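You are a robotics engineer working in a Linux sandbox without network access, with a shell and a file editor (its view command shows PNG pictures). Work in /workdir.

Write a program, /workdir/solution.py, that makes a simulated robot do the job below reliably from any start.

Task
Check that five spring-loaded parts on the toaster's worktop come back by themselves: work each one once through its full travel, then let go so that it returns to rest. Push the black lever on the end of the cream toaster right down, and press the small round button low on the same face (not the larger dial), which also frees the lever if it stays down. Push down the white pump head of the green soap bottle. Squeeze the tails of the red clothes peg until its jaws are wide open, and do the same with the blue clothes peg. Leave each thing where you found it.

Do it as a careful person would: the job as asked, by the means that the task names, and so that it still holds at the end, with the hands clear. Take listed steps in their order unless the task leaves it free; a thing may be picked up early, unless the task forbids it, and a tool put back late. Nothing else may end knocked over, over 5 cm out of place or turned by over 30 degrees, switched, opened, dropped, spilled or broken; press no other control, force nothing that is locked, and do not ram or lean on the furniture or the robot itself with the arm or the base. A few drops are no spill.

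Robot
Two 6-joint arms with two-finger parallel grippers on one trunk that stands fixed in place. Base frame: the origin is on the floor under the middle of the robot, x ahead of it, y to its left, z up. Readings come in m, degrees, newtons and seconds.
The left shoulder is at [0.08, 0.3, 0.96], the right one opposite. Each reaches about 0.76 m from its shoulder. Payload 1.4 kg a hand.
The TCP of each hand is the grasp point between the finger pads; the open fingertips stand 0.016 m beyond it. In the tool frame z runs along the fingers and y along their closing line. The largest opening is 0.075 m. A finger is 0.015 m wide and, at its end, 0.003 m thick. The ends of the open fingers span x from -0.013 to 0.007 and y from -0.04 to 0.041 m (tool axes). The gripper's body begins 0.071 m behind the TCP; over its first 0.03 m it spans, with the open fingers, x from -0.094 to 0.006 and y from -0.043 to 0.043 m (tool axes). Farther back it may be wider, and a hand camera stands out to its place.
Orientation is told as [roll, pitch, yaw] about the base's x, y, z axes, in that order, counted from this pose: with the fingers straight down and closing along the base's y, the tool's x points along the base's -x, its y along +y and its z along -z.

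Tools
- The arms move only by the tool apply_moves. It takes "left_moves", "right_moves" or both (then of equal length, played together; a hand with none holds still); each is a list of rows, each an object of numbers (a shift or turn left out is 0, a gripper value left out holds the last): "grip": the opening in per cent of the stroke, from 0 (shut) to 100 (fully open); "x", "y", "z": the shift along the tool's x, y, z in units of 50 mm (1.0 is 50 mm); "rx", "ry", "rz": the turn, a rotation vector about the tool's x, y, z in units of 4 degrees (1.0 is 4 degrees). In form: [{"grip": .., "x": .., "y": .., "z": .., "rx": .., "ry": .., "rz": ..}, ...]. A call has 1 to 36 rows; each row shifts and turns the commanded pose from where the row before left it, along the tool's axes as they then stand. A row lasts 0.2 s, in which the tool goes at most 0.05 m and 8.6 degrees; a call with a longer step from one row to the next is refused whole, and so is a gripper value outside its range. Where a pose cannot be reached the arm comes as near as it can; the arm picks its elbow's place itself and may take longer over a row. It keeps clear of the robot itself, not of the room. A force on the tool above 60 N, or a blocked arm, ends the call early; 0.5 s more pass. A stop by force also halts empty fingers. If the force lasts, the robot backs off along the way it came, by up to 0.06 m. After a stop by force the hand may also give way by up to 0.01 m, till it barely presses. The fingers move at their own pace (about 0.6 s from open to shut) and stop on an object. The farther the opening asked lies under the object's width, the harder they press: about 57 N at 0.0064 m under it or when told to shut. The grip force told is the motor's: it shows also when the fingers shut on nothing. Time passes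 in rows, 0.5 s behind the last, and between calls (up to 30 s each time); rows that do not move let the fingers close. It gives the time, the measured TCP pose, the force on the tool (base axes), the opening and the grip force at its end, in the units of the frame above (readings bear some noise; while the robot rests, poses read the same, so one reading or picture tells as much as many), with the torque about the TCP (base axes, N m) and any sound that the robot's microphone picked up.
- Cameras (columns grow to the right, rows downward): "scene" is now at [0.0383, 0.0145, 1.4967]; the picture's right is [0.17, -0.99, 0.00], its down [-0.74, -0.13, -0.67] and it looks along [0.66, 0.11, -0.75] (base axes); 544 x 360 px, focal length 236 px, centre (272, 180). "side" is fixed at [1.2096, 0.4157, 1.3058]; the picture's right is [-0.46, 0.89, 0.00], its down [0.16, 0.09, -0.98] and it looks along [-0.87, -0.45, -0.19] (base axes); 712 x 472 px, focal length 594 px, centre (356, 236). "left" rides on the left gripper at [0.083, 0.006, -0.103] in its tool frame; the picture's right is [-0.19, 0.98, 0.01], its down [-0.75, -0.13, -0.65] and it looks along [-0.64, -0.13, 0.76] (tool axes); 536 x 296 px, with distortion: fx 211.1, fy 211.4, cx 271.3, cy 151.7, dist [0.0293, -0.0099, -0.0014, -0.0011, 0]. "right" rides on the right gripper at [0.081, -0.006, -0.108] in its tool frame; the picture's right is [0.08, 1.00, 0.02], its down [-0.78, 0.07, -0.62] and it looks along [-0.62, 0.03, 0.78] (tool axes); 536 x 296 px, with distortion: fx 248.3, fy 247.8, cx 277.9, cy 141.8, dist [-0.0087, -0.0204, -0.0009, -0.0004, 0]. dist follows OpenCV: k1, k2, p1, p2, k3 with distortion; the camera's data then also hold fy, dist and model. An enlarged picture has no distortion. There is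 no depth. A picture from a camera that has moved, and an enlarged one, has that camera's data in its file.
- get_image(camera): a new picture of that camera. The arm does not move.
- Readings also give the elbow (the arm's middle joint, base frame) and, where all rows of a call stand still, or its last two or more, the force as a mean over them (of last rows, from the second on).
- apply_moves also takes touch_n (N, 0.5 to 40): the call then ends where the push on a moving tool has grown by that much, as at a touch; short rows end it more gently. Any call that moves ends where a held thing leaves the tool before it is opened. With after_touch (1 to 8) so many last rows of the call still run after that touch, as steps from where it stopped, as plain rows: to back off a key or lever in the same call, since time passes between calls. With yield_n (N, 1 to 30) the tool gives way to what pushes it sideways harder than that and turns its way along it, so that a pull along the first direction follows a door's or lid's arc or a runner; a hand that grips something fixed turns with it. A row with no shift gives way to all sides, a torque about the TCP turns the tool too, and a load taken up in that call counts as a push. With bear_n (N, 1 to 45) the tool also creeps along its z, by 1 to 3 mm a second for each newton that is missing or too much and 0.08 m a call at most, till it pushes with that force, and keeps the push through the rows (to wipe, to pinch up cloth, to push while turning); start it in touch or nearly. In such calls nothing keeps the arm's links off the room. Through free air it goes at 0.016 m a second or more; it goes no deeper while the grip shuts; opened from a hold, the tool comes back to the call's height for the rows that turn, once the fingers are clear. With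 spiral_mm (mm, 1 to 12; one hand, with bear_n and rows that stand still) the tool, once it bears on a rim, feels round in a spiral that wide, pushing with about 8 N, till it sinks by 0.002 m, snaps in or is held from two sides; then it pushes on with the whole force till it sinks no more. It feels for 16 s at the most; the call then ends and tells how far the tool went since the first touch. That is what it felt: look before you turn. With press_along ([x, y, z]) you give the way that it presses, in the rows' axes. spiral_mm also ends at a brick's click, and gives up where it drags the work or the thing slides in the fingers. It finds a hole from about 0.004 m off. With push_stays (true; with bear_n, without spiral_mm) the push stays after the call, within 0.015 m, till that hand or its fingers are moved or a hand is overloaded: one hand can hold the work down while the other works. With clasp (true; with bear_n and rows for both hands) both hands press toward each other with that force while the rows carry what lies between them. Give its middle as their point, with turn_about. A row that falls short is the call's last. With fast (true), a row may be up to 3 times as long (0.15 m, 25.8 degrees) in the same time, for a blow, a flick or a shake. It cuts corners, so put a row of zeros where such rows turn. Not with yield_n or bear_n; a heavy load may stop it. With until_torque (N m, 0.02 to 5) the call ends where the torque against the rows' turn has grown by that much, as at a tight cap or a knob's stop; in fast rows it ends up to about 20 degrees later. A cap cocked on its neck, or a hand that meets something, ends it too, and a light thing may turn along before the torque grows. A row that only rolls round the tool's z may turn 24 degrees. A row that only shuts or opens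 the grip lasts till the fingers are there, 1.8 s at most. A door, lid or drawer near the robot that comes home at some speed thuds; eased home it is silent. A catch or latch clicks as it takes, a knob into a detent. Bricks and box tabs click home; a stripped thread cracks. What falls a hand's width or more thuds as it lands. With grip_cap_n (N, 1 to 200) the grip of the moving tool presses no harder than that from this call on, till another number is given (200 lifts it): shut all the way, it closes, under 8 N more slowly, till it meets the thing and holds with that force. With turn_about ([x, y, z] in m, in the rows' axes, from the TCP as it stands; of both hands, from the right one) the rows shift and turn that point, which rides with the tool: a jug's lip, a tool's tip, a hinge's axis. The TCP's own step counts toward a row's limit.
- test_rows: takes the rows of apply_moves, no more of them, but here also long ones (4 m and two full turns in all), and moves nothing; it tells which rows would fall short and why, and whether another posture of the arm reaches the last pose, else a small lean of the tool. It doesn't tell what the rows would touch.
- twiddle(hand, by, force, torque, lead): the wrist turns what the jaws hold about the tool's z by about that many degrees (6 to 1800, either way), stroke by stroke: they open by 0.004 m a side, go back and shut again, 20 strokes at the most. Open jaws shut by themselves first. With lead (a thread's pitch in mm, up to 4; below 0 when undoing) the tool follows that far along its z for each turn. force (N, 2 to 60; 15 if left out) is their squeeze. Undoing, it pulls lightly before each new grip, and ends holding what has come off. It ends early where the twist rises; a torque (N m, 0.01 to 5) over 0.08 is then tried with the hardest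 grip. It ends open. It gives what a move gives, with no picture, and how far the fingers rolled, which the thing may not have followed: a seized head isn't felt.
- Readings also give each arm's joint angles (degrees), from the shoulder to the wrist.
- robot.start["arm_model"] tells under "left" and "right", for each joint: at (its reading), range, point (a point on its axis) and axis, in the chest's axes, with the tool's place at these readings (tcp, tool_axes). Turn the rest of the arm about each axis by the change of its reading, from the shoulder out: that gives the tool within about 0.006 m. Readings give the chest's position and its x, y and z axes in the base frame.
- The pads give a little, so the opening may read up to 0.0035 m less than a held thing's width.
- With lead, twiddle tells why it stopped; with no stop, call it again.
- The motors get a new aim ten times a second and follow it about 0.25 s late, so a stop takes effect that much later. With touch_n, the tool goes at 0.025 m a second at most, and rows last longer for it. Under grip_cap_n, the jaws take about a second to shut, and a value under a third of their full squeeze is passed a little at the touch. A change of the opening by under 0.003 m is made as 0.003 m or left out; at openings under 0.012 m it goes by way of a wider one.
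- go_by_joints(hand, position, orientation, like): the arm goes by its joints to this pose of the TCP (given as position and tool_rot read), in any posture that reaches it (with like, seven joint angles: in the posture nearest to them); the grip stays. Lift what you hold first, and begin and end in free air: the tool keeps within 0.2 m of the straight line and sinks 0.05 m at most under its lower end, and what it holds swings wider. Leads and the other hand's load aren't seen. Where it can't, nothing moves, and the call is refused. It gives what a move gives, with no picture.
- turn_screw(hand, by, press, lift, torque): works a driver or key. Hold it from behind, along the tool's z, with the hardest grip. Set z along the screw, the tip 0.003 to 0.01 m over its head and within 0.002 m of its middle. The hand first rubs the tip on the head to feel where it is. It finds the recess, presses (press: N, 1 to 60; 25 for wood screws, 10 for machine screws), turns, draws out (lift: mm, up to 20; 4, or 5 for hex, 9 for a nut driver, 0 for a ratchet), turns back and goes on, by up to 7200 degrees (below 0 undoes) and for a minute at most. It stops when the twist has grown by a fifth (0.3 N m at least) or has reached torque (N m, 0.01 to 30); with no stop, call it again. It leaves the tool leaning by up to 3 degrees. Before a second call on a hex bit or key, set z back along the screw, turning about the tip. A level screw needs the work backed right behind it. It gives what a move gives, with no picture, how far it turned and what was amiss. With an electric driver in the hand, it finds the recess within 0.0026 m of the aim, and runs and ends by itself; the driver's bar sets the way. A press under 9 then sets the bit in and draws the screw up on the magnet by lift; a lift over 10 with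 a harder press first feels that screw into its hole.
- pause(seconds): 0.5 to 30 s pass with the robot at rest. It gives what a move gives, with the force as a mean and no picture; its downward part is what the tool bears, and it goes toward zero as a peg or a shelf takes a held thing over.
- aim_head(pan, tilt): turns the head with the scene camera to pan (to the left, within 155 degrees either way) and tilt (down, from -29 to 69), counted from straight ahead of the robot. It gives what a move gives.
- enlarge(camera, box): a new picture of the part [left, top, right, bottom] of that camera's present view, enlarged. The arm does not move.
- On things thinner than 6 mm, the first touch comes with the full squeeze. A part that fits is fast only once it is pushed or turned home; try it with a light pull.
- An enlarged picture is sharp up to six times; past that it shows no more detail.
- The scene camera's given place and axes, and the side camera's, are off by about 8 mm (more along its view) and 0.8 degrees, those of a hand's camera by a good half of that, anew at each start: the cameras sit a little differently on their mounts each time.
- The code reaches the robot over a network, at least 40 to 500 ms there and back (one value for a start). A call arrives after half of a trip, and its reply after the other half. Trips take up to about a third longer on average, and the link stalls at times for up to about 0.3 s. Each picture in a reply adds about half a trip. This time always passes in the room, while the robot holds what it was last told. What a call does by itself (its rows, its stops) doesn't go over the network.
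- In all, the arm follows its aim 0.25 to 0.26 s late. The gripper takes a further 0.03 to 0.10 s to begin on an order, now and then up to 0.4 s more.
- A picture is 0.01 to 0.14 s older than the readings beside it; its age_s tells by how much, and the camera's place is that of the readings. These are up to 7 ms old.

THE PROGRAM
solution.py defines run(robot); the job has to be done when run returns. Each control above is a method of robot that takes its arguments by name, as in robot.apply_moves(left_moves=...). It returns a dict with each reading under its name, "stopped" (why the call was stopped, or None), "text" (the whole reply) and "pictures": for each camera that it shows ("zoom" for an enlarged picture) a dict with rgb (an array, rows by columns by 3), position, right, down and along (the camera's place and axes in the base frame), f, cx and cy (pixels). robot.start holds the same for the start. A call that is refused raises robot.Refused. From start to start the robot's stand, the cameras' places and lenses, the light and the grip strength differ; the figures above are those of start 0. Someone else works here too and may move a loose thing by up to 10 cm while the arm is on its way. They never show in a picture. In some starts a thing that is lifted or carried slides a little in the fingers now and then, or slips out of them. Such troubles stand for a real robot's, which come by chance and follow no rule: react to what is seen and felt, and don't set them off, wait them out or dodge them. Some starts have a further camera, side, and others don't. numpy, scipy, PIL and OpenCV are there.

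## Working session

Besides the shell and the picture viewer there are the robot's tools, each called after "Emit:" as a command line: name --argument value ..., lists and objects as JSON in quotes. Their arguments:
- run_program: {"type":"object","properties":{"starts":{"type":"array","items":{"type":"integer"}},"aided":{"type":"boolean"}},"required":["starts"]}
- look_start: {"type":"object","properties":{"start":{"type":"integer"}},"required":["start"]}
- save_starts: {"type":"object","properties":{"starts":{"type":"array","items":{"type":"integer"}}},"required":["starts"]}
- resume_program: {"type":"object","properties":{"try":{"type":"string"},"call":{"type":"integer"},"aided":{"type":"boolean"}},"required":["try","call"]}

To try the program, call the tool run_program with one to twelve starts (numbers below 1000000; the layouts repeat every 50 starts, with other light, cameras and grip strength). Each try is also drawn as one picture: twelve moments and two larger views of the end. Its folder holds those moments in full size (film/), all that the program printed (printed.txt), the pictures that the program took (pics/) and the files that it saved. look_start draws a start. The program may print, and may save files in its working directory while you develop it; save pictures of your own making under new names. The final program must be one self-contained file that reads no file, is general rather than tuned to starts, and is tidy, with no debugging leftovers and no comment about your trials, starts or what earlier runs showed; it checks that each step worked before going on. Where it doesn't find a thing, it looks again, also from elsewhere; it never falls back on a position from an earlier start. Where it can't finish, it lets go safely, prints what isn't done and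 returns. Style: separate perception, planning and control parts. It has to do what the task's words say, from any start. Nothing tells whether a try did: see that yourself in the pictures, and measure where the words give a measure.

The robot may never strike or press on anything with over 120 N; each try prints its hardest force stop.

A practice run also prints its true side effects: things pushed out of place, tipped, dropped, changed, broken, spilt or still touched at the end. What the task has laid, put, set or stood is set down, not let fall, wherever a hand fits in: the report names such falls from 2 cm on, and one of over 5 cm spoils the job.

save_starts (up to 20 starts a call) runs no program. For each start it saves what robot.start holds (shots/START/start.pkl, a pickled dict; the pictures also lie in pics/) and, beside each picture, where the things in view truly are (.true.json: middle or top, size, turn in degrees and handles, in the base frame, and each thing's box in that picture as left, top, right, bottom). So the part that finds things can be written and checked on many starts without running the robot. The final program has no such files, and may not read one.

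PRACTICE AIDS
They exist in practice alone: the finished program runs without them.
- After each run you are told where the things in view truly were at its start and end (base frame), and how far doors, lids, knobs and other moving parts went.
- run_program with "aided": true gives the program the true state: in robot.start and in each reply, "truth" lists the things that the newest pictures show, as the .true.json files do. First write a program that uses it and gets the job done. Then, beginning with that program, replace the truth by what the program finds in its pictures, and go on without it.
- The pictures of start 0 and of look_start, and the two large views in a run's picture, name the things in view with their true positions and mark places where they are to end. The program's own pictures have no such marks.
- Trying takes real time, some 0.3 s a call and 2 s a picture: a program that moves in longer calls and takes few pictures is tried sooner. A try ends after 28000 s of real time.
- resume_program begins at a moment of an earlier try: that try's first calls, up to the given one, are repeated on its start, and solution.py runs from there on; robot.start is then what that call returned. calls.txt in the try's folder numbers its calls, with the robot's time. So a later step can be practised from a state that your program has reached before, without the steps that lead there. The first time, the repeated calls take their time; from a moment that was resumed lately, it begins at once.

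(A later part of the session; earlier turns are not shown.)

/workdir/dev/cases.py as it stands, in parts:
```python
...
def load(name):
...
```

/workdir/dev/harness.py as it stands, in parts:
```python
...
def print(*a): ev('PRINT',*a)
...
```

```bash
cd /workdir && cat src/a_shapes.py src/c_plan.py
```

```text
"""Works the toaster lever, its button, the soap pump and two clothes pegs once each.

The head camera finds each thing. The hand camera then fits the thing's shape, which also
tells how far the arm truly lies from its readings. The joints are soft, so a part is pressed
by aiming the joints past their place by just the angles that give the wanted force.

Parts: geometry, shapes, perception, planning, control, the job. Units: m, rad, N.
"""
import copy
import itertools
from dataclasses import dataclass

import cv2
import numpy as np
from scipy.linalg import block_diag
from scipy.spatial.distance import cdist
from scipy.spatial.transform import Rotation

# ------------------------------------------------------------------------------ geometry

DEG = np.pi / 180
X_AXIS, Y_AXIS, UP = np.eye(3)
FINGERS_DOWN = np.diag([-1.0, 1.0, -1.0])


class Setback(Exception):
    """A step did not work out; it may be tried again after a new look."""


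def unit(vectors):
    return vectors / np.linalg.norm(vectors, axis=-1, keepdims=True)


def rotation(axis, angles):
    """Rotation matrices about one axis, for one angle or an array of them."""
    cross = np.cross(np.eye(3), axis)
    angles = np.asarray(angles, float)[..., None, None]
    return np.eye(3) + np.sin(angles) * cross + (1 - np.cos(angles)) * (cross @ cross)


def rotation_vector(matrices):
    vectors = Rotation.from_matrix(matrices.reshape(-1, 3, 3)).as_rotvec()
    return vectors.reshape(matrices.shape[:-1])


def turned(matrices, vectors):
    return np.einsum("...ij,...j->...i", matrices, vectors)


def hand_axes(heading, lean, roll=0.0, tip_over=0.0):
    """Tool axes: fingers leaning from straight down toward a heading, tipped sideways, rolled."""
    return (rotation(UP, heading) @ rotation(X_AXIS, tip_over) @ rotation(-Y_AXIS, lean)
            @ FINGERS_DOWN @ rotation(UP, roll))


def grid(*values):
    """All combinations of the values, one in a row; for three pairs, the corners of a box."""
    return np.array(list(itertools.product(*values)), float)


def rounded_box(xs, ys, zs, radius):
    corners = grid(*[(low + radius, high - radius) for low, high in (xs, ys, zs)])
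    ball = np.array([unit(d) for d in grid(*[(-1, 0, 1)] * 3) if d.any()])
    return (corners[:, None] + radius * ball).reshape(-1, 3)


def lathed(profile, degrees=range(0, 360, 12)):
    """Points of a round solid about z, from (radius, height) pairs."""
    angles = np.array(degrees) * DEG
    return np.array([(r * np.cos(a), r * np.sin(a), z) for r, z in profile for a in angles])


def box_distance(points, corners):
    outside = np.maximum(corners.min(0) - points, points - corners.max(0))
    return np.linalg.norm(np.maximum(outside, 0), axis=-1) + np.minimum(outside.max(-1), 0)


# -------------------------------------------------------------------------------- shapes

PLACE, HEIGHT, YAW, SCALE, TRAVEL = slice(0, 3), 2, 3, 4, 5


class Thing:
    """A thing on the worktop. Its state is x, y, z, yaw, scale and its sprung part's travel."""

    RESTS = (0.0,)
    SPREAD = (0.02, 0.02, 0.02, 6 * DEG, 0, 0)
    MOST_STROKES = 4
    CRISP_SHARE = 0.6

    def __init__(self, name, *colours):
        self.name, self.colours = name, colours
        self.state = None

    def to_base(self, points, state=None):
        state = self.state if state is None else state
        return state[PLACE] + state[SCALE] * np.asarray(points) @ rotation(UP, state[YAW]).T

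    def to_local(self, points):
        return (points - self.state[PLACE]) @ rotation(UP, self.state[YAW]) / self.state[SCALE]

    def with_travel(self, travel):
        return np.append(self.state[:TRAVEL], travel)

    def forward(self):
        return rotation(UP, self.state[YAW])[:, 0]

    def variants(self, guess):
        """The states from which a fit has to begin so as not to miss the true one."""
        return [guess]

    def corners(self, state=None):
        """Points all round its coloured pieces, in the base frame."""
        state = self.state if state is None else state
        return self.to_base(np.vstack(sum(self.layers(state[TRAVEL]), [])), state)

    def marks(self, travel):
        """A few points from each of its coloured pieces, in the base frame."""
        pieces = sum(self.layers(travel), [])
        return self.to_base(np.vstack([piece[::len(piece) // 8] for piece in pieces]))

    def distance(self, points):
        local = self.to_local(points)
        return np.min([box_distance(local, block) for block in self.blocks()], axis=0)

    def blocks(self):
        return self.layers(self.state[TRAVEL])[0]

    def layers(self, travel):
        """For each of its colours, the convex pieces that show it."""
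        raise NotImplementedError


class Toaster(Thing):
    """Origin on the worktop under the middle of the end face; x points into the toaster."""

    STROKE = 0.076
    RESTS = (0.0, STROKE)
    SAFE_PUSH = 9       # a level push under which it does not slide
    BODY = grid((0, 0.27), (-0.085, 0.085), (0, 0.175))
    TOP = grid((0.012, 0.258), (-0.065, 0.065), (0.175, 0.19))
    SLOT = np.vstack([grid((-0.0012, -0.0006), (-0.0035, 0.0035), [0.0724]),
                      grid((-0.0012, 0.0037), (-0.0035, 0.0035), [0.16])])
    PART = rounded_box((-0.0247, -0.0036), (-0.0165, 0.0165), (0.1527, 0.163), 0.003)
    BUTTON = lathed([(0.0054, -0.004), (0.0064, -0.003), (0.0064, 0)])[:, ::-1] + (0, 0.03, 0.038)
    DIAL = lathed([(0.0111, -0.01), (0.0117, -0.001)])[:, ::-1] + (0, -0.03, 0.038)
    SPOTS = np.array([(-0.016, 0, 0.163)])
    BUTTON_FACE, TOP_SPOT = np.array([(-0.004, 0.03, 0.038), (0.033, -0.005, 0.19)])
    BLOB_MIDDLES = (BUTTON.mean(0), DIAL.mean(0))
    BLOB_AREA = (0.5e-4, 10e-4)
    YAWS = np.arange(-100, 61, 8) * DEG

    def layers(self, travel):
        return [[self.SLOT, self.PART - travel * UP, self.BUTTON, self.DIAL]]

    def blocks(self):
        return super().blocks() + [self.BODY, self.TOP]


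class Bottle(Thing):
    """Origin under the middle of the bottle; x points along the spout."""

    STROKE = 0.016
    MOST_STROKES = 2    # each one gives a dose of soap
    RADIUS, TOP = 0.032, 0.135
    BODY = lathed([(0.03, 0), (0.0315, 0.004), (RADIUS, 0.105), (0.0303, 0.1105), (0.013, 0.1245)])
    LABEL = lathed([(RADIUS + 0.001, 0.027), (RADIUS + 0.001, 0.086)], range(-84, 85, 12))
    PART = rounded_box((-0.014, 0.05), (-0.012, 0.012), (0.1585, 0.1705), 0.004)
    SPOTS = np.array([(-0.003, 0, 0.1705), (0.037, 0, 0.1705)])
    BLOB_MIDDLES = (np.array([0, 0, 0.07]),)
    BLOB_AREA = (15e-4, 120e-4)
    YAWS = (0.0,)
    CRISP_SHARE = 0.42

    def layers(self, travel):
        return [[self.BODY], [self.LABEL], [self.PART - travel * UP]]

    def distance(self, points):
        local = self.to_local(points)
        section = np.stack([np.hypot(local[..., 0], local[..., 1]), local[..., 2]], axis=-1)
        body = box_distance(section, grid((-self.RADIUS, self.RADIUS), (0, self.TOP)))
        return np.minimum(body, box_distance(local, self.PART))


class Peg(Thing):
    """Origin under the pivot; x points to the tails."""

    STROKE = 16 * DEG
    TAIL, TAIL_WIDTH, THICKNESS = 0.038, 0.0175, 0.0095
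    SQUEEZED_WIDTH = (0.004, 0.0092)
    HALF = np.array([(x, y, z) for z in (0, THICKNESS) for x, y in [
        (-0.0335, 0), (-0.0335, 0.0038), (0, 0.0065), (0.038, 0.0087), (0.038, 0.0063), (-0.001, 0)]])
    BLOB_MIDDLES = (np.array([0.003, 0, 0.005]),)
    BLOB_AREA = (2e-4, 20e-4)
    YAWS = np.arange(0, 360, 10) * DEG
    SPREAD = (0.02, 0.02, 0, 4 * DEG, 0.03, 0)

    def __init__(self, name, colour):
        super().__init__(name, colour)
        self.overlap = 0.011    # how much of the tails the fingers are to cover

    def layers(self, travel):
        half = self.HALF @ rotation(UP, travel / 2)
        return [[half, half * (1, -1, 1)]]

    def variants(self, guess):
        return [np.append(guess[PLACE], (guess[YAW] + flip, size, guess[TRAVEL]))
                for flip in (0, np.pi) for size in (0.95, 1.05)]


# The gripper in its tool frame; y of a finger counts from its pad.
FINGER_END = np.vstack([grid((-0.006, 0.0055), (0.0002, 0.0028), [0.0148]),
                        grid((-0.028, 0.0058), (0.0004, 0.0072), [-0.0112])])
FINGER_ROOT = np.vstack([FINGER_END[4:], grid((-0.094, 0.006), (0, 0.028), [-0.058, -0.07])])
GRIPPER_BODY = grid((-0.094, 0.006), (-0.045, 0.045), (-0.087, -0.066))
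PAD_EDGE = np.vstack([np.linspace(a, b, 20) for a, b in itertools.pairwise(
    [(0.007, 0, -0.01), (0.007, 0, 0.016), (-0.006, 0, 0.016), (-0.022, 0, -0.003)])])
FINGER_BACK = np.array([(x, np.interp(z, (-0.058, -0.0112, 0.0148), (0.028, 0.0072, 0.0028)), z)
                        for z in np.linspace(-0.05, 0.0148, 28)
                        for x in np.linspace(0.85 * z - 0.0185, 0.0055, 12)])
PAD_MIDDLE = np.array([-0.002, 0, 0.009])
FULL_GAP = 0.075

# Balls (x, y, z, radius) that cover a finger, its end first, and the rest of the gripper.
FINGER_BALLS = np.array([(0.003, 0.001, 0.012, 0.004), (-0.006, 0.001, 0.011, 0.004),
                         (0, 0.004, -0.02, 0.007), (-0.025, 0.004, -0.017, 0.006),
                         (-0.003, 0.011, -0.042, 0.01), (-0.045, 0.008, -0.038, 0.009),
                         (-0.002, 0.02, -0.063, 0.009), (-0.045, 0.02, -0.06, 0.009),
                         (-0.07, 0.015, -0.055, 0.009), (-0.087, 0.018, -0.063, 0.009)])
BODY_BALLS = np.vstack([grid((-0.004, -0.044, -0.084), (-0.033, 0, 0.033), [-0.077], [0.012]),
                        grid([-0.044], [0], (-0.11, -0.14, -0.175), [0.034]),
                        [(-0.08, 0, -0.1, 0.02)]])


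def both_fingers(points, gap):
    outer = points + (0, gap / 2, 0)
    return [outer, outer * (1, -1, 1)]


# ------------------------------------------------------------------------------ planning

ELBOW, SWIVEL = 2, 4


class ArmModel:
    """One arm's kinematics and bulk. All methods take one posture or an array of postures."""

    STRAIGHTEST_ELBOW = 31 * DEG
    STIFFNESS = np.array([80.0, 80, 80, 10, 10, 10])
    MOST_SHIFT, MOST_TWIST, MOST_FORCE = 0.208, 38 * DEG, 48

    def __init__(self, start, side):
        data = start["arm_model"][side]
        chest, chest_axes = np.array(start["chest position"]), np.array(start["chest axes"])
        self.used = [i for i, axis in enumerate(data["axis"]) if any(axis)]
        self.reference = np.array(data["at"])[self.used] * DEG
        self.points = chest + np.array(data["point"])[self.used] @ chest_axes
        self.hinges = unit(np.array(data["axis"])[self.used] @ chest_axes)
        self.tcp, self.axes = read_pose(start, side)
        self.low, self.high = (np.array(data["range"])[self.used] + (2, -2)).T * DEG
        self.low[ELBOW] = self.STRAIGHTEST_ELBOW
        self.wide_view = View(start["pictures"][side])
        self.mount = ((self.wide_view.origin - self.tcp) @ self.axes,
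                      self.axes.T @ self.wide_view.axes)

    def chain(self, joints):
        """The TCP, the tool's axes, and a point and the direction of each joint's axis."""
        turn, shift, points, hinges = np.eye(3), np.zeros(joints.shape[:-1] + (3,)), [], []
        for i, (point, hinge) in enumerate(zip(self.points, self.hinges)):
            points.append(turn @ point + shift)
            turn = turn @ rotation(hinge, joints[..., i] - self.reference[i])
            hinges.append(turn @ hinge)
            shift = points[-1] - turn @ point
        return turn @ self.tcp + shift, turn @ self.axes, np.stack(points, -2), np.stack(hinges, -2)

    def pose(self, joints, tool_point=np.zeros(3)):
        tcp, axes, _, _ = self.chain(joints)
        return tcp + turned(axes, tool_point), axes

    def camera(self, joints):
        origin, axes = self.pose(joints, self.mount[0])
        return origin, axes @ self.mount[1]

    def lead(self, joints, tool_point, force):
        """The angles by which the joints' aim has to lead for the tool point to push with a force."""
        tcp, axes, points, hinges = self.chain(joints)
        point = tcp + turned(axes, tool_point)
        return np.cross(hinges, point[..., None, :] - points) @ force / self.STIFFNESS

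    def strength(self, joints, tool_point, direction):
        """The most force along a direction that the soft joints bear in a posture."""
        forces = np.arange(self.MOST_FORCE) + 1
        aims = joints + np.multiply.outer(forces, self.lead(joints, tool_point, direction))
        (place, axes), (aimed_places, aimed_axes) = self.pose(joints), self.pose(aims)
        shifts = np.linalg.norm(aimed_places - place, axis=-1)
        twists = np.linalg.norm(rotation_vector(aimed_axes @ np.swapaxes(axes, -1, -2)), axis=-1)
        in_range = ((aims >= self.low) & (aims <= self.high)).all(-1)
        return (in_range & (shifts < self.MOST_SHIFT) & (twists < self.MOST_TWIST)).sum(0)

    def solve(self, place, axes, tool_point, seed, margin=0.0):
        """Joints that bring the tool point to a place, and whether the axes are met as well.

        At the end of the reach the axes give way before the place does.
        """
        joints = np.broadcast_to(seed, axes.shape[:-2] + (6,))
        low, high = self.low + margin, self.high - margin
        for weight in np.geomspace(0.3, 0.02, 24):
            tcp, now, points, hinges = self.chain(joints)
            point = tcp + turned(now, tool_point)
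            miss, twist = place - point, rotation_vector(axes @ np.swapaxes(now, -1, -2))
            slopes = np.concatenate([np.cross(hinges, point[..., None, :] - points),
                                     weight * hinges], -1)
            error = np.concatenate([miss, weight * twist], -1)[..., None]
            for _ in range(2):
                normal = slopes @ np.swapaxes(slopes, -1, -2) + (0.05 * weight) ** 2 * np.eye(6)
                step = np.linalg.solve(normal, slopes @ error)[..., 0]
                stuck = ((joints <= low) & (step < 0)) | ((joints >= high) & (step > 0))
                slopes = slopes * ~stuck[..., None]
            step /= np.maximum(1, np.abs(step).max(-1, keepdims=True) / 0.4)
            joints = np.clip(joints + step, low, high)
        met = (np.linalg.norm(miss, axis=-1) < 0.001) & (np.linalg.norm(twist, axis=-1) < DEG)
        return joints, met

    def balls(self, joints, gap):
        """Centres and radii of balls that cover hand and forearm; the first four: fingertips."""
        fingers = np.stack(both_fingers(FINGER_BALLS[:, :3], gap), 1).reshape(-1, 3)
        housing = self.mount[0] - 0.013 * self.mount[1][:, 2]
        stalk = np.linspace(housing, (-0.015, 0, housing[2]), 6)
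        tcp, axes, points, hinges = self.chain(joints)
        hand = np.vstack([fingers, BODY_BALLS[:, :3], stalk]) @ np.swapaxes(axes, -1, -2)
        elbow, wrist, motor = points[..., 2, :], points[..., 3, :], points[..., 4, :]
        motor = motor + 0.6 * hinges[..., 4, :] * (
            (motor - wrist) * hinges[..., 4, :]).sum(-1, keepdims=True)
        links = [motor] + [wrist + share * (elbow - wrist) for share in (0, 0.25, 0.5)]
        radii = np.concatenate([np.repeat(FINGER_BALLS[:, 3], 2), BODY_BALLS[:, 3],
                                [0.019] + [0.008] * 5, [0.04] * 4])
        return np.concatenate([tcp[..., None, :] + hand, np.stack(links, -2)], -2), radii

    def share_in_view(self, joints, points, gap):
        """How much of the points the hand camera would show beside the fingers."""
        view, (origin, axes) = self.wide_view, self.camera(joints)
        clear = 1.0 - gripper_mask(view, self.mount, gap).astype(np.float32)
        clear = cv2.blur(np.pad(clear[12:-12, 12:-12], 12), (15, 15))
        return sample(clear, view.project(points, (origin[..., None, :], axes))).mean(-1)


def read_pose(readings, side):
    turn = Rotation.from_euler("xyz", readings[side + "_tool_rot"], degrees=True).as_matrix()
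    return np.array(readings[side + "_position"]), turn @ FINGERS_DOWN


class Worktop:
    """What is known of the worktop and of the things on it."""

    USUAL_HEIGHT = 0.9
    COOKWARE = grid((-0.08, 0.5), (0.04, 0.5), (0, 0.095))    # room left to pans, from the bottle

    def __init__(self):
        self.height = self.USUAL_HEIGHT
        self.toaster = Toaster("toaster", "black")
        self.bottle = Bottle("soap bottle", "green", "mixed", "white")
        self.pegs = [Peg("red peg", "red"), Peg("blue peg", "blue")]
        self.things = [self.toaster, self.bottle, *self.pegs]
        self.busy_arm = None    # the balls of an arm that holds a part down and waits for help

    def clearance(self, model, joints, gap, target=None):
        """The room round the arm. Near a target, the fingertips may touch it and the worktop."""
        centres, radii = model.balls(joints, gap)
        room = centres[..., 2] - self.height
        if target is not None:
            room = np.minimum(room, target.distance(centres))
            room[..., :4] = np.inf
            room[..., 4:8] += 0.012
        for thing in self.things:
            if thing is not target and thing.state is not None:
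                room = np.minimum(room, thing.distance(centres))
        if self.busy_arm is not None:
            between = cdist(centres.reshape(-1, 3), self.busy_arm[0]) - self.busy_arm[1]
            room = np.minimum(room, between.min(1).reshape(room.shape))
        if self.bottle.state is not None:
            room = np.minimum(room, box_distance(centres - self.bottle.state[PLACE], self.COOKWARE))
        return (room - radii).min(-1)


@dataclass
class Contact:
    """Where a thing is to be touched, with the ways in which the hand might be held for it."""
    thing: Thing
    spot: np.ndarray        # in the thing's frame
    direction: np.ndarray   # of the last move, in the thing's frame
    stroke: float
    gap: float
    axes: np.ndarray
    tool_points: np.ndarray
    costs: np.ndarray


class Approach:
    """One way of making a contact. It keeps its own copy of the thing, as its arm sees it."""

    def __init__(self, contact, index):
        self.contact, self.thing = contact, copy.copy(contact.thing)
        self.axes, self.tool_point = contact.axes[index], contact.tool_points[index]

    def direction(self):
        return rotation(UP, self.thing.state[YAW]) @ self.contact.direction

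    def place(self, short_by=0.0):
        return self.thing.to_base(self.contact.spot) - short_by * self.direction()


def leaning_contact(thing, spot, piece, stroke):
    """Ways to lay the shut fingers on a piece. Level and swung aside, the wrist bears the most."""
    heading, lean, roll = grid(range(-100, 101, 4), range(54, 91, 4), (-90, 90)).T * DEG
    axes = hand_axes(heading, lean, roll)
    in_thing = rotation(UP, -thing.state[YAW]) @ axes
    backs = (np.vstack(both_fingers(FINGER_BACK, 0)) - PAD_MIDDLE) @ np.swapaxes(in_thing, -1, -2)
    over_piece = box_distance(backs[..., :2] + spot[:2], piece[:, :2]) < -0.002
    heights = np.where(over_piece, backs[..., 2], np.inf)
    lowest = heights.min(1, keepdims=True)
    off_spot = np.where(heights < lowest + 0.001, np.linalg.norm(backs[..., :2], axis=-1), 0)
    return Contact(thing, spot, -UP, stroke, 0.0, axes, PAD_MIDDLE + lowest * in_thing[:, 2],
                   (off_spot.max(1) / 0.015) ** 4)


def poking_contact(toaster):
    """Ways to press the button with the end of the shut fingers."""
    heading, lean, roll = grid(range(-60, 41, 10), range(30, 86, 5), range(-90, 91, 15)).T * DEG
    axes = hand_axes(heading, lean, roll)
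    push = toaster.forward() @ axes
    leading = np.exp(push @ PAD_EDGE.T / 0.001)
    tool_points = leading @ PAD_EDGE / leading.sum(1, keepdims=True)
    costs = 4 * (1 - push[:, 2]) ** 2 + 4 * np.minimum(push[:, 0], 0) ** 2 + push[:, 1] ** 4
    return Contact(toaster, toaster.BUTTON_FACE, X_AXIS, 0.0, 0.0, axes, tool_points, costs)


def pinching_contact(peg):
    """Ways to stand the fingers beside a peg so that they cover only the ends of its tails."""
    flip, askew, lean, tip_over = grid((0, 180), range(-25, 26, 5), range(-28, 45, 4),
                                       range(-20, 21, 4)).T * DEG
    axes = hand_axes(peg.state[YAW] + flip + askew, lean, tip_over=tip_over)
    in_peg = rotation(UP, -peg.state[YAW]) @ axes
    edges = np.array(both_fingers(PAD_EDGE, peg.TAIL_WIDTH))[:, None] @ np.swapaxes(in_peg, -1, -2)
    lowest = edges[..., 2].min((0, 2))
    along = np.where(edges[..., 2] < lowest[:, None] + peg.THICKNESS, edges[..., 0], np.inf)
    inmost = np.take_along_axis(edges, along.argmin(-1)[..., None, None], 2)[:, :, 0]
    middle = inmost.mean(0) + np.ptp(inmost, axis=0) * X_AXIS / 4
    tool_points = turned(np.swapaxes(in_peg, -1, -2), np.column_stack([middle[:, :2], lowest]))
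    costs = (askew / DEG / 10) ** 2 + (tip_over / DEG / 7) ** 2 + ((lean / DEG - 5) / 28) ** 2
    spot = (peg.TAIL - peg.overlap / peg.state[SCALE]) * X_AXIS
    return Contact(peg, spot, -UP, 0.0, peg.TAIL_WIDTH + 0.018, axes, tool_points, costs)


def shortfall(value, wanted):
    return np.maximum(1 - value / wanted, 0) ** 2


def best_approach(worktop, model, seed, contact, tried_axes):
    """The cost, the approach and its lookout posture that suit an arm best."""
    thing, every = contact.thing, Approach(contact, slice(None))
    costs, joints = contact.costs.copy(), np.tile(seed, (len(contact.costs), 1))
    for axes in tried_axes:
        costs += 2 * shortfall(np.linalg.norm(rotation_vector(contact.axes @ axes.T), axis=1), 1)
    for depth in (contact.stroke, -0.02):
        left = np.flatnonzero(np.isfinite(costs))
        if not len(left):
            return np.inf, None, None
        joints[left], met = model.solve(every.place(-depth), contact.axes[left],
                                        contact.tool_points[left], joints[left], margin=6 * DEG)
        room = worktop.clearance(model, joints[left], contact.gap, thing)
        marks = thing.marks(thing.state[TRAVEL] + max(depth, 0))
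        costs[left] += np.where(met & (room > 0.005), 8 * shortfall(room, 0.025), np.inf)
        costs[left] += 3 * shortfall(model.share_in_view(joints[left], marks, contact.gap), 1)
        if contact.stroke:
            strength = model.strength(joints[left], contact.tool_points[left], every.direction())
            costs[left] += 0.4 * (model.MOST_FORCE - strength)
            costs[left] += 6 * shortfall(np.sin(joints[left, SWIVEL]), 0.5)
        else:
            costs[left] += 4 * shortfall(joints[left, ELBOW], 65 * DEG)
    plans = []
    for i in np.argsort(costs)[:5]:
        approach = Approach(contact, i)
        cost, posture = best_lookout(worktop, model, joints[i], approach)
        plans.append((costs[i] + cost, approach, posture))
    return min(plans, key=lambda plan: plan[0])


def best_lookout(worktop, model, near, approach):
    """The cost and posture of a place well clear of all from which the thing is seen."""
    contact, across = approach.contact, np.linspace(-0.05, 0.05, 5)
    standoffs = grid(across, across, (0.02, 0.04, 0.07)) - 0.03 * approach.direction()
    joints, met = model.solve(approach.place() + standoffs,
                              np.tile(approach.axes, (len(standoffs), 1, 1)), approach.tool_point,
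                              near, margin=6 * DEG)
    marks = contact.thing.marks(contact.thing.state[TRAVEL])
    costs = (12 * shortfall(worktop.clearance(model, joints, contact.gap), 0.055)
             + 12 * shortfall(worktop.clearance(model, (joints + near) / 2, contact.gap), 0.025)
             + 8 * shortfall(model.share_in_view(joints, marks, contact.gap), 1)
             + 5 * np.linalg.norm(standoffs, axis=1) + 0.5 * ~met)
    best = costs.argmin()
    return costs[best], joints[best]


def route(worktop, model, start, goal, gap):
    """Postures along a smooth curve from start to goal, bowed away from what is in between."""
    share = np.linspace(0, 1, 30)[:, None]
    bows = np.zeros((1, 6))
    for count, size in ((150, 20), (80, 8)):
        jitter = np.random.default_rng(0).normal(0, size * DEG, (count, 6))
        bows = np.vstack([bows, bows + jitter])
        paths = start + share * (goal - start) + 4 * share * (1 - share) * bows[:, None]
        paths = np.clip(paths, np.min([model.low + 5 * DEG, start, goal], 0),
                        np.max([model.high - 5 * DEG, start, goal], 0))
        room = worktop.clearance(model, paths, gap)
        best = (100 * (np.maximum(1 - room / 0.06, 0) ** 3).mean(1) + (bows ** 2).sum(1)).argmin()
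        bows = bows[[best]]
    if room[best].min() < min(0.015, room[best, 0] - 0.004, room[best, -1] - 0.004):
        raise Setback("no clear way for the arm")
    return paths[best]


def way_from_rest(model, posture):
    """Postures from a rest beside the head's view to a posture, coming straight down on it."""
    outward, (place, axes) = np.sign(model.tcp[1]), model.pose(posture)
    rest, _ = model.solve(model.points[1] + (0.27, 0.04 * outward, 0.12),
                          hand_axes(8 * DEG * outward, 35 * DEG), np.zeros(3), posture)
    above, _ = model.solve(place + 0.09 * UP, axes, np.zeros(3), posture)
    return np.array([rest, above, posture])
```

```bash
cd /workdir && cat dev/harness.py 2>/dev/null | head -120; ls dev; cat dev/evs.sh dev/but.py dev/sum.sh
```

```text
# ==== development harness
import pickle, traceback, time as _time
np.set_printoptions(precision=4,suppress=True,linewidth=200)
EV=[]
def ev(*a): EV.append(f'{len(REC.log)-1:3d} '+' '.join(str(x) for x in a))
class Rec:
    def __init__(s,robot):
        s.r=robot; s.start=robot.start; s.Refused=robot.Refused; s.log=[('start',{},robot.start)]; s.truth={}; s.last=robot.start; s.note(robot.start)
    def note(s,r):
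        for t in r.get('truth',[]):
            k=t['name']
            if k=='clothes peg':
                J=[j for j in r['truth'] if 'peg jaw' in j['name']] or [j for j in s.truth.values() if 'peg jaw' in j['name']]
                J=[j for j in J if np.linalg.norm(np.array(j['pivot'])-t['centre'])<.02]
                k=J[0]['name']+'b' if J else 'x'
            s.truth[k]=t
    def __getattr__(s,n):
        def f(**k):
            r=getattr(s.r,n)(**k); s.log.append((n,k,r)); s.note(r)
            if 'left_position' in r: s.last=r
            if r.get('heard') or r['stopped']: ev('HEARD/STOP',r.get('heard'),r['stopped'])
            return r
        return f
def true_states(L):
    N={t['name']:t for t in L}; S={}
    if 'toaster' in N:
        t=N['toaster']; y=(t['yaw']+90)*DEG
        S['toaster']=np.r_[np.array(t['centre'][:2])-0.135*np.array([np.cos(y),np.sin(y)]),t['foot_top_z'][0],y,1,N['toaster lever']['now'] if 'toaster lever' in N else 0]
    if 'washing-up liquid pump' in N:
        t=N['washing-up liquid pump']; S['soap bottle']=np.r_[t['centre'][:2],t['foot_top_z'][0],(t['yaw']-90)*DEG,1,0]
    for nm,j in(('red peg','seventh clothes peg jaw'),('blue peg','ninth clothes peg jaw')):
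        if j in N:
            c=[t for t in L if t['name']=='clothes peg' and np.linalg.norm(np.array(t['centre'])-N[j]['pivot'])<0.015]
            if c: S[nm]=np.r_[N[j]['pivot'],(c[0]['yaw']-90)*DEG,c[0]['size'][1]/0.072,N[j]['now']*DEG]
    return S
def vs(thing):
    t=true_states(list(REC.truth.values())).get(thing.name)
    if t is None or thing.state is None: return thing.state
    d=thing.state-t; d[3]=(d[3]+np.pi)%(2*np.pi)-np.pi
    return 'err',(d*[1e3,1e3,1e3,1/DEG,100,1e3]).round(1).tolist()
def nows():
    return [REC.truth.get(k,{}).get('now') for k in('toaster lever','toaster cancel button','washing-up liquid pump head','seventh clothes peg jaw','ninth clothes peg jaw')]
def moved(name):
    a=[x for x in (true_states(r.get('truth',[])).get(name) for c,k,r in REC.log) if x is not None]
    return a and ((a[-1]-a[0])[:4]*[1e3,1e3,1e3,1/DEG]).round().astype(int).tolist()
FITS={}; DRIVES=[]
_fit=fit_outline
def fit_outline(tone,draw,guess,spread,reach,slack,hidden=None):
    r=_fit(tone,draw,guess,spread,reach,slack,hidden)
    FITS.setdefault(CUR[0],[]).append((r[1],draw(r[0]),None if hidden is None else np.packbits(hidden),guess,r[0])); return r
def wrap(cls,name,after):
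    f=getattr(cls,name)
    def g(s,*a,**k):
        r=None
        try:
            r=f(s,*a,**k); return r
        finally: after(s,r,*a,**k)
    setattr(cls,name,g)
CUR=[0]
wrap(View,'__init__',lambda s,r,p:setattr(s,'idx',len(REC.log)-1))
wrap(View,'tone',lambda s,r,c:CUR.__setitem__(0,s.idx))
def mets(): return [round(float(f[0]),2) for f in FITS.get(len(REC.log)-1,[])][-6:]
def rel(arm): return arm.approach and ((arm.tip()-arm.approach.place())@rotation(UP,arm.approach.thing.state[YAW])*1e3).round(1).tolist()
wrap(Eyes,'_confirm',lambda s,r,t,g:ev('head',t.name,mets(),vs(t)))
wrap(Eyes,'is_at_rest',lambda s,r,t:ev('rest',t.name,r,mets()))
wrap(Eyes,'check_mount',lambda s,r,a:ev('mount',a.side,mets(),a.model.mount[0]))
_lk=Eyes.look; LOOKS=[]
def look(s,a,rough=False,travel=None):
    t=a.approach.thing
    i=len(REC.log); LOOKS.append((i,a.side,t.name,a.motors.copy(),a.offsets.copy(),a.gap,a.model.mount,t.state.copy(),true_states(list(REC.truth.values())).get(t.name),dict(rough=rough,travel=travel),a.approach.tool_point,a.approach.contact.spot))
    try: return _lk(s,a,rough,travel)
    finally: ev('look',t.name,[round(float(f[0]),2) for f in FITS.get(i,[])],vs(t),'off',(a.offsets/DEG).round(1).tolist(),'rel',rel(a),'trav',round(t.state[5],4))
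Eyes.look=look
wrap(Arm,'go',lambda s,r,p,*x,**k:ev('go',s.side,'miss',((s.tip()-p)*1e3).round(1).tolist(),'rel',rel(s)))
wrap(Arm,'bear',lambda s,r,p,f=0,*x,**k:ev('bear',round(float(f),1),'rel',rel(s),'F',REC.last[s.side+'_ft_force'],nows(),moved(s.approach.thing.name)))
wrap(Arm,'grip',lambda s,r,*x,**k:ev('grip',s.side,s.gap,REC.last[s.side+'_finger_force'],'rel',rel(s),nows(),s.approach and moved(s.approach.thing.name)))
wrap(Arm,'_drive',lambda s,r,p,pace,*x,**k:DRIVES.append((len(REC.log)-1,s.side,pace,s.aim.copy(),s.motors.copy(),s.lags.copy())))
for _n in('push_down','press_button','squeeze'): wrap(Job,_n,lambda s,r,t,_n=_n:ev('DID',_n,t.name,r,[(a.side[0],round(float(a.force),1),a.gap,rel(a)) for a in s.arms if a.approach],nows()))
_ba=best_approach
def best_approach(w,m,seed,c,*a,**k):
    r=_ba(w,m,seed,c,*a,**k)
    if r[1] is not None:
        R=r[1].axes; z=R[:,2]; h=np.arctan2(z[1],z[0]); l=np.arccos(np.clip(-z[2],-1,1)); ro=rotation_vector(hand_axes(h,l).T@R)[2]
        ev('plan',c.thing.name,round(r[0],1),np.round(np.array([h,l,ro])/DEG).astype(int).tolist(),'tipover',round(np.arcsin(R[2,1])/DEG),'askew',round(np.arcsin(R[:,1]@c.thing.forward())/DEG))
    return r
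_at=Job.attempt
Job.attempt=lambda s,name,*a: _at(s,name,*a) if not ONLY or any(k in name for k in ONLY) else True
_ji=Job.__init__
def _init(s,robot):
    global JOB
    JOB=s; _ji(s,robot)
Job.__init__=_init
_run=run; _print=print
def print(*a): ev('PRINT',*a)
def run(robot):
    global REC
    REC=Rec(robot)
    try: _run(REC)
    except Exception: ev(traceback.format_exc())
    finally:
        S0={}; S1=true_states(list(REC.truth.values()))
        for c,k,r in REC.log[::-1]: S0.update(true_states(r.get('truth',[])))
        ev('END t',REC.last['time_s'],'cpu',round(_time.process_time()),'moved',[(k[:4],int(1e3*np.linalg.norm((S1[k]-S0[k])[:3])),int(round((S1[k]-S0[k])[3]/DEG))) for k in S0])
        pickle.dump(REC.log,open('log.pkl','wb')); pickle.dump((FITS,DRIVES,LOOKS),open('fits.pkl','wb')); open('events.txt','w').write('\n'.join(EV)+'\n')
build.sh
but.py
cases.py
collect.py
common.py
drv.py
e1.py
e2.py
e3.py
e4.py
ed.py
evs.sh
explib.py
fingers.py
fingers2.py
fittest.py
handtest.py
harness.py
headtest.py
kin.py
lagfit.py
mounttest.py
moved.py
ov.py
pegfit.py
plantest.py
play.py
refine2.py
reft.py
reft2.py
replay.py
res.py
slip.py
slip2.py
sum.sh
surveytest.py
travtest.py
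x1.py
xlib.py
#!/bin/sh
# evs.sh RUN_start FROM TO [exclude-regex]
awk -v a=$2 -v b=$3 '$1+0>=a && $1+0<=b' /workdir/runs/$1/events.txt | grep -v -E " (${4:-mount}) " | sed -e "s/('err', //; s/, / /g; s/-0\.0\b/0/g; s/ 0\.0\b/ 0/g; s/soap bottle/bottle/" | cut -c1-135
import glob,re,ast,sys,numpy as np
for f in sorted(sum([glob.glob(f'runs/{a}_*/events.txt') for a in sys.argv[1:]],[])):
    L=open(f).read().split('\n'); 
    for e in [i for i,l in enumerate(L) if 'DID press_button' in l]:
        s=e-1
        while ' bear ' in L[s] or 'HEARD' in L[s] or (' look ' in L[s] and ' go ' not in L[s-1]): s-=1
        o=[]
        for l in L[s+1:e]:
            if 'HEARD' in l: o.append('*'); continue
            if ' look ' in l: o.append('L%.1f'%ast.literal_eval(re.search(r'rel (\[.*?\])',l)[1])[0]); continue
            m=re.search(r'bear ([\d.]+) rel (\[.*?\]) F (\[.*?\]) (\[.*?\])',l); n=ast.literal_eval(m[4]); F=ast.literal_eval(m[3]); r=ast.literal_eval(m[2])
            o.append(f'{float(m[1]):.0f}/{np.hypot(*F[:2])*np.sign(-F[0]):.0f}:{n[1]*1e3+0:.1f}({r[0]:.1f})')
        print(f[5:-11],*o)
#!/bin/sh
for d in /workdir/runs/$1_*; do echo "== $(basename $d)"; grep -E "DID|PRINT|STOP None|rest .* False|END|Error|line [0-9]" $d/events.txt | sed -e "s/, / /g; s/-0\.0\b/0/g; s/ 0\.0\b/ 0/g; s/\[0\.0\b/[0/g; s/soap bottle/bottle/; s/DID //; s/'//g" | cut -c1-130; done
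```

```bash
cd /workdir && sh dev/sum.sh 023 | cut -c1-200 | head -80
```

```text
== 023_start0
 51 push_down toaster None [(r 35.4 0 [-1.5 -0.2 -76.7])] [0.076 0 0 0 0]
 97 press_button toaster None [(l 3.0 0 [6.1 -1.4 8.3]) (r 5.5 0 [-0.5 1.4 -2.3])] [0 0 0 0 0]
 97 PRINT toaster button: the button did not go home
135 press_button toaster None [(l 0 0 [-0.1 0.4 -2.3]) (r 0 0 [0 0.7 -1.6])] [0 0.0012 0 0 0]
135 PRINT toaster button: the right arm stopped: out of reach
172 press_button toaster None [(l 6.0 0 [1.5 0.4 -2.5]) (r 0 0 [-1.0 0.5 -1.1])] [0 0.002 0 0 0]
172 PRINT toaster button: the right arm stopped: out of reach
207 press_button toaster None [(r 9.0 0 [7.9 -0.9 -1.2])] [0 0.002 0 0 0]
253 PRINT second hand: the bottle is not where it was seen
276 push_down bottle None [(l 29.0 0 [1.8 0 -11.9]) (r 12.0 0 [0.1 -1.9 -14.3])] [0 0 0.016 0 0]
327 squeeze red peg None [(l 2.5 0.0084 [-1.4 -3.0 -5.5])] [0 0 0 16.0 0]
356 HEARD/STOP None stopped in row 6 (right hand): the held thing left the tool; the commanded pose is now the measured one
357 squeeze blue peg None [(r 0 0.018 [0.1 -0.6 3.6])] [0 0 0 0 0]
357 PRINT blue peg: the right arm stopped: stopped in row 6 (right hand): the held thing left the tool; the commanded pose is now 
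382 squeeze blue peg None [(r 2.5 0.0081 [-1.1 -6.7 -4.0])] [0 0 0 0 16.0]
392 PRINT All five parts came back.
392 END t 687.9 cpu 55 moved [(toas 0 0) (soap 0 0) (red  11 3) (blue 4 10)]
== 023_start13
 44 push_down toaster None [(r 20.0 0 [-0.6 -1.7 -76.1])] [0.076 0 0 0 0]
 84 press_button toaster None [(l 3.0 0 [3.1 0.3 3.3]) (r 0 0 [-1.2 0.4 3.6])] [0 0.002 0 0 0]
 84 PRINT toaster button: the right arm stopped: out of reach
122 press_button toaster None [(l 3.0 0 [2.2 -1.4 0.7]) (r 0 0 [0.7 0.9 -1.5])] [0 0.002 0 0 0]
122 PRINT toaster button: the right arm stopped: out of reach
162 press_button toaster None [(l 9.0 0 [16.2 -2.1 14.3]) (r 11.5 0 [2.8 -0.4 -3.7])] [0 0 0 0 0]
247 push_down bottle None [(l 39.0 0 [1.5 0.9 -18.8]) (r 6.0 0 [-0.6 -1.4 -15.8])] [0 0 0.016 0 0]
287 HEARD/STOP None stopped in row 5 (left hand): the held thing left the tool; the commanded pose is now the measured one
288 squeeze red peg None [(l 0 0.0159 [2.1 -0.2 1.4])] [0 0 0 5.6 0]
288 PRINT red peg: the left arm stopped: stopped in row 5 (left hand): the held thing left the tool; the commanded pose is now the
313 squeeze red peg None [(l 2.5 0.0084 [-0.6 -0.8 -2.5])] [0 0 0 16.0 0]
343 squeeze blue peg None [(r 2.5 0.0084 [-0.9 -1.7 -1.5])] [0 0 0 0 16.0]
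353 PRINT All five parts came back.
353 END t 608.5 cpu 49 moved [(toas 7 -1) (soap 2 0) (red  12 50) (blue 1 1)]
== 023_start3
 36 push_down toaster None [(r 8.0 0 [0.2 -0.6 -76.0])] [0.076 0 0 0 0]
 73 press_button toaster None [(l 6.0 0 [4.2 -1.8 1.5]) (r 0 0 [0.5 0.4 -1.5])] [0.0754 0 0 0 0]
 73 PRINT toaster button: the right arm stopped: out of reach
117 press_button toaster None [(l 0 0 [12.6 -4.7 18.7]) (r 14.5 0 [0.3 3.1 -6.1])] [0 0 0 0 0]
117 PRINT toaster button: the left arm stopped: out of reach
160 press_button toaster None [(l 9.0 0 [13.8 0.2 22.0]) (r 11.5 0 [1.1 -0.1 -5.3])] [0 0 0 0 0]
160 PRINT toaster button: the button did not go home
191 press_button toaster None [(r 9.0 0 [28.4 -8.9 6.4])] [0 0 0 0 0]
191 PRINT toaster button: the button did not go home
221 press_button toaster None [(l 6.0 0 [9.8 -6.1 19.0])] [0 0 0 0 0]
221 PRINT toaster button: the button did not go home
293 push_down bottle None [(l 39.0 0 [1.8 1.5 -18.8]) (r 6.0 0 [-1.2 -0.5 -16.6])] [0 0 0.016 0 0]
336 squeeze red peg None [(r 2.5 0.007 [0.4 1.0 -2.0])] [0 0 0 16.0 0]
366 squeeze blue peg None [(r 2.5 0.007 [-1.3 -4.1 -1.0])] [0 0 0 0 16.0]
376 PRINT Not done: toaster button
376 END t 582.2 cpu 53 moved [(toas 52 -5) (soap 0 1) (red  2 1) (blue 2 0)]
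```

```bash
cd /workdir && sh dev/evs.sh 023_start3 44 74 "mount|head"; echo; sh dev/evs.sh 023_start3 84 118 "mount|head"
```

```text
 48 plan toaster 29.1 [-56 74 90] tipover 74 askew 16
 48 plan toaster 10.6 [-44 66 -90] tipover -66 askew -24
 49 grip right 0 45.7 rel None [0.0754 0 0 0 0] None
 51 look toaster [1.0] [3.5 2.5 -5.9 0.1 0 0.6]) off [-0.2 0.5 0.5 -0.4 -1.3 -0.5] rel [1.7 -42.3 58.1] trav 0.076
 52 go right miss [1.0 0.9 0.8] rel [-0.1 1.3 15.8]
 53 bear 0 rel [0.8 1.1 5.4] F [4.7 3.6 1.4] [0.0754 0 0 0 0] [0 0 0 0]
 54 bear 0 rel [0.8 0.9 5.4] F [0.5 1.2 -0.5] [0.0754 0 0 0 0] [0 0 0 0]
 55 bear 0 rel [-0.1 1.1 1.6] F [5.9 5.0 3.0] [0.0754 0 0 0 0] [0 0 0 0]
 56 bear 0 rel [0.1 1.3 -0.9] F [5.0 3.7 4.0] [0.0754 0 0 0 0] [0 0 0 0]
 57 bear 0 rel [0.1 1.1 -0.8] F [5.5 4.3 3.4] [0.0754 0 0 0 0] [0 0 0 0]
 58 bear 0 rel [1.0 0.8 -1.6] F [3.8 2.6 2.8] [0.0754 0 0 0 0] [0 0 0 0]
 59 bear 2.5 rel [-0.2 0.3 -2.2] F [-2.4 -2.4 1.7] [0.0754 0 0 0 0] [0 0 0 0]
 59 plan toaster 2.4 [-20 75 -75] tipover -69 askew -20
 60 grip left 0 45.8 rel None [0.0754 0 0 0 0] None
 62 look toaster [0.97] [10.1 -4.7 -1.6 -0.3 0 0.6]) off [0.3 0.3 0.3 -3.9 -0.3 0.2] rel [-68.3 -48.7 23.9] trav 0.076
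 63 go left miss [-0.2 -0.9 0.5] rel [-21.5 -0.7 0.5]
 64 look toaster [0.96] [10.9 -4.3 -1.1 -0.3 0 0.6]) off [0.4 0.3 0.3 -4.2 -0.3 0] rel [-21.4 -1.9 0.7] trav 0.076
 65 go left miss [0.1 -0.8 -0.2] rel [-5.3 -0.4 -0.2]
 66 look toaster [0.96] [10.9 -4.4 -1.1 -0.3 0 0.6]) off [0.4 0.3 0.3 -4.1 -0.2 -0.1] rel [-5.5 0 -0.3] trav 0.076
 67 bear 0 rel [0.6 -0.6 0.6] F [-5.5 5.1 1.2] [0.0754 0 0 0 0] [0 0 0 0]
 68 bear 5.5 rel [0.2 0.4 -3.0] F [-2.2 -2.2 3.1] [0.0754 0 0 0 0] [0 0 0 0]
 69 bear 3.0 rel [2.2 -1.7 0.6] F [-3.5 4.0 0.9] [0.0754 0 0 0 0] [1 0 0 0]
 70 bear 8.5 rel [-0.3 1.5 -4.0] F [2.8 1.7 9.8] [0.0754 0 0 0 0] [1 0 0 0]
 71 bear 6.0 rel [4.2 -1.8 1.5] F [-8.3 8.3 -0.2] [0.0754 0 0 0 0] [2 -2 0 0]
 73 bear 11.5 rel [0.5 0.4 -1.5] F [6.1 5.8 4.7] [0.0754 0 0 0 0] [2 -2 0 0]
 73 DID press_button toaster None [('l' 6.0 0 [4.2 -1.8 1.5]) ('r' 0 0 [0.5 0.4 -1.5])] [0.0754 0 0 0 0]
 73 PRINT toaster button: the right arm stopped: out of reach
 74 bear 2.9 rel [4.0 -0.9 1.0] F [-5.6 5.2 3.4] [0.0754 0 0 0 0] [2 -2 0 0]

 89 plan toaster 29.1 [-56 74 90] tipover 74 askew 16
 89 plan toaster 13.2 [-44 66 -90] tipover -66 askew -24
 90 grip right 0 45.7 rel None [0.0754 0 0 0 0] None
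 92 look toaster [1.0] [3.1 1.8 -6.1 -0.9 0 0.6]) off [-0.1 0.5 0.5 0.1 -1.0 0.3] rel [2.2 -39.0 60.6] trav 0.076
 93 HEARD/STOP pop None
 93 go right miss [1.5 1.3 -1.0] rel [-0.1 2.0 14.0]
 94 bear 0 rel [0.3 1.8 6.0] F [4.1 4.3 1.1] [0 0 0 0 0] [2 -2 0 0]
 95 bear 0 rel [0.5 1.9 3.1] F [5.5 5.2 3.2] [0 0 0 0 0] [2 -2 0 0]
 96 bear 0 rel [-0.4 1.9 -0.6] F [5.7 5.3 3.2] [0 0 0 0 0] [2 -2 0 0]
 97 bear 0 rel [0.6 1.6 -1.3] F [4.7 4.3 2.6] [0 0 0 0 0] [2 -2 0 0]
 98 bear 0 rel [1.3 1.2 -1.1] F [9.5 8.6 6.3] [0 0 0 0 0] [2 -2 0 0]
 99 bear 0 rel [0.8 1.8 -1.9] F [5.5 3.4 5.0] [0 0 0 0 0] [2 -2 0 0]
100 bear 2.5 rel [-0.8 0.9 -2.0] F [-1.9 -1.4 1.1] [0 0 0 0 0] [2 -2 0 0]
100 plan toaster 4.2 [-10 70 -90] tipover -70 askew -15
101 grip left 0 46.7 rel None [0 0 0 0 0] None
103 look toaster [0.74] [12.7 -7.6 -4.8 -0.5 0 76.0]) off [0.5 0.3 0.5 -4.0 0.1 0.1] rel [-72.0 -46.2 22.5] trav 0.076
104 go left miss [-0.2 -0.9 0.6] rel [-21.5 -0.8 0.6]
105 look toaster [0.79] [11.8 -3.8 -4.0 -0.8 0 76.0]) off [0.6 0.4 0.5 -4.1 0.5 0.2] rel [-18.3 -1.8 -0.9] trav 0.076
106 go left miss [-0.3 -1.0 0.7] rel [-5.4 -0.8 0.7]
107 look toaster [0.79] [12.4 -3.1 -3.9 -0.9 0 76.0]) off [0.6 0.4 0.5 -4.2 0.6 0.1] rel [-5.3 -1.9 0.5] trav 0.076
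108 bear 0 rel [-0.3 -0.6 -3.9] F [-5.7 6.1 0.4] [0 0 0 0 0] [2 -2 0 0]
109 bear 5.5 rel [-0.8 0.8 -3.2] F [4.0 3.0 7.8] [0 0 0 0 0] [2 -2 0 0]
110 bear 3.0 rel [0.9 -0.5 0] F [-8.5 8.9 0.4] [0 0 0 0 0] [2 -2 0 0]
111 bear 8.5 rel [-0.6 1.4 -4.5] F [0.5 -0.4 8.2] [0 0 0 0 0] [2 -2 0 0]
112 bear 6.0 rel [2.0 -0.8 -1.9] F [-8.3 8.4 0.4] [0 0 0 0 0] [2 -2 0 0]
113 bear 11.5 rel [0.3 1.4 -5.2] F [-5.2 -4.5 7.3] [0 0 0 0 0] [2 -2 0 0]
114 bear 9.0 rel [6.6 -3.5 3.5] F [-7.5 8.9 0.1] [0 0.0001 0 0 0] [6 -5 0 -1]
115 bear 14.5 rel [0.3 3.1 -6.1] F [2.2 0.7 14.9] [0 0 0 0 0] [6 -5 0 -1]
117 bear 13.0 rel [12.6 -4.7 18.7] F [-4.1 5.0 0] [0 0 0 0 0] [6 -5 0 -1]
117 DID press_button toaster None [('l' 0 0 [12.6 -4.7 18.7]) ('r' 14.5 0 [0.3 3.1 -6.1])] [0 0 0 0 0]
117 PRINT toaster button: the left arm stopped: out of reach
118 go left miss [0.4 1.8 -3.8] rel [-23.2 -3.2 14.9]
```

```bash
cd /workdir && cat > tmp/oor.py <<'E'
import pickle,glob,sys,re,numpy as np
np.set_printoptions(precision=1,suppress=True,linewidth=200)
for d in sorted(glob.glob(f'runs/{sys.argv[1]}_*')):
    L=pickle.load(open(d+'/log.pkl','rb')); F,D,K=pickle.load(open(d+'/fits.pkl','rb'))
    for i,(n,k,r) in enumerate(L):
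        if 'out of reach' in r.get('text',''):
            side='left' if 'left_moves' in k else 'right'
            t=[l for l in r['text'].split('\n') if 'out of reach' in l]
            prev=[x for x in D if x[0]<i and x[1]==side][-1]
            print(d[5:],i,side,len(k[side+'_moves']),t, '\n   q',r[side+'_joint angles'],'prev aim',np.degrees(prev[3]))
E
python3 tmp/oor.py 023; python3 dev/but.py 022; python3 - <<'E'
import pickle
s=pickle.load(open('/workdir/shots/0/start.pkl','rb'))
print(s['arm_model']['right']['range'])
E
```

```text
023_start0 134 right 5 ['right hand out of reach, approached as far as the arm can: row 2 (row 2: the arm would meet the other arm; short by 0.006 m and 1.0 degrees)'] 
   q [24.6, 46.3, 0.0, 48.1, 22.3, 141.9, -64.5] prev aim [ 24.5  47.7  48.6  24.2 140.5 -63.8]
023_start0 171 right 7 ['right hand out of reach, approached as far as the arm can: row 2 (row 2: the arm would meet the other arm; short by 0.004 m and 1.0 degrees)'] 
   q [21.9, 42.5, 0.0, 45.1, 36.9, 124.4, -64.8] prev aim [ 21.6  45.9  47.3  44.4 120.6 -63. ]
023_start13 83 right 5 ['right hand out of reach, approached as far as the arm can: row 3 (row 3: the arm would meet the other arm; short by 0.005 m and 1.0 degrees)'] 
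   q [29.0, 47.5, 0.0, 34.9, 57.3, 145.6, -51.7] prev aim [ 28.8  50.9  33.3  62.3 142.3 -50.2]
023_start13 121 right 5 ['right hand out of reach, approached as far as the arm can: row 2 (row 2: the arm would meet the other arm; short by 0.005 m and 1.0 degrees)'] 
   q [29.2, 40.7, 0.0, 51.1, 42.6, 147.7, -55.9] prev aim [ 29.1  42.8  52.1  46.  144.7 -54.2]
023_start3 72 right 6 ['right hand out of reach, approached as far as the arm can: row 3 (row 3: the arm would meet the other arm; short by 0.003 m and 1.0 degrees)'] 
   q [29.2, 42.2, 0.0, 42.4, 61.1, 152.0, -36.7] prev aim [ 29.4  45.1  43.4  64.2 146.1 -34.5]
023_start3 116 left 4 ['left hand out of reach, approached as far as the arm can: row 2 (row 2: the arm would meet the other arm; short by 0.007 m and 1.0 degrees)'] 
   q [46.6, 50.9, 0.0, 69.7, -6.2, 122.2, 104.9] prev aim [ 47.1  51.3  69.6  -9.2 120.1 105.2]
[[-148.0, 173.0], [-88.0, 118.0], [0.0, 0.0], [2.0, 175.0], [-88.0, 88.0], [2.0, 178.0], [-118.0, 118.0]]
```

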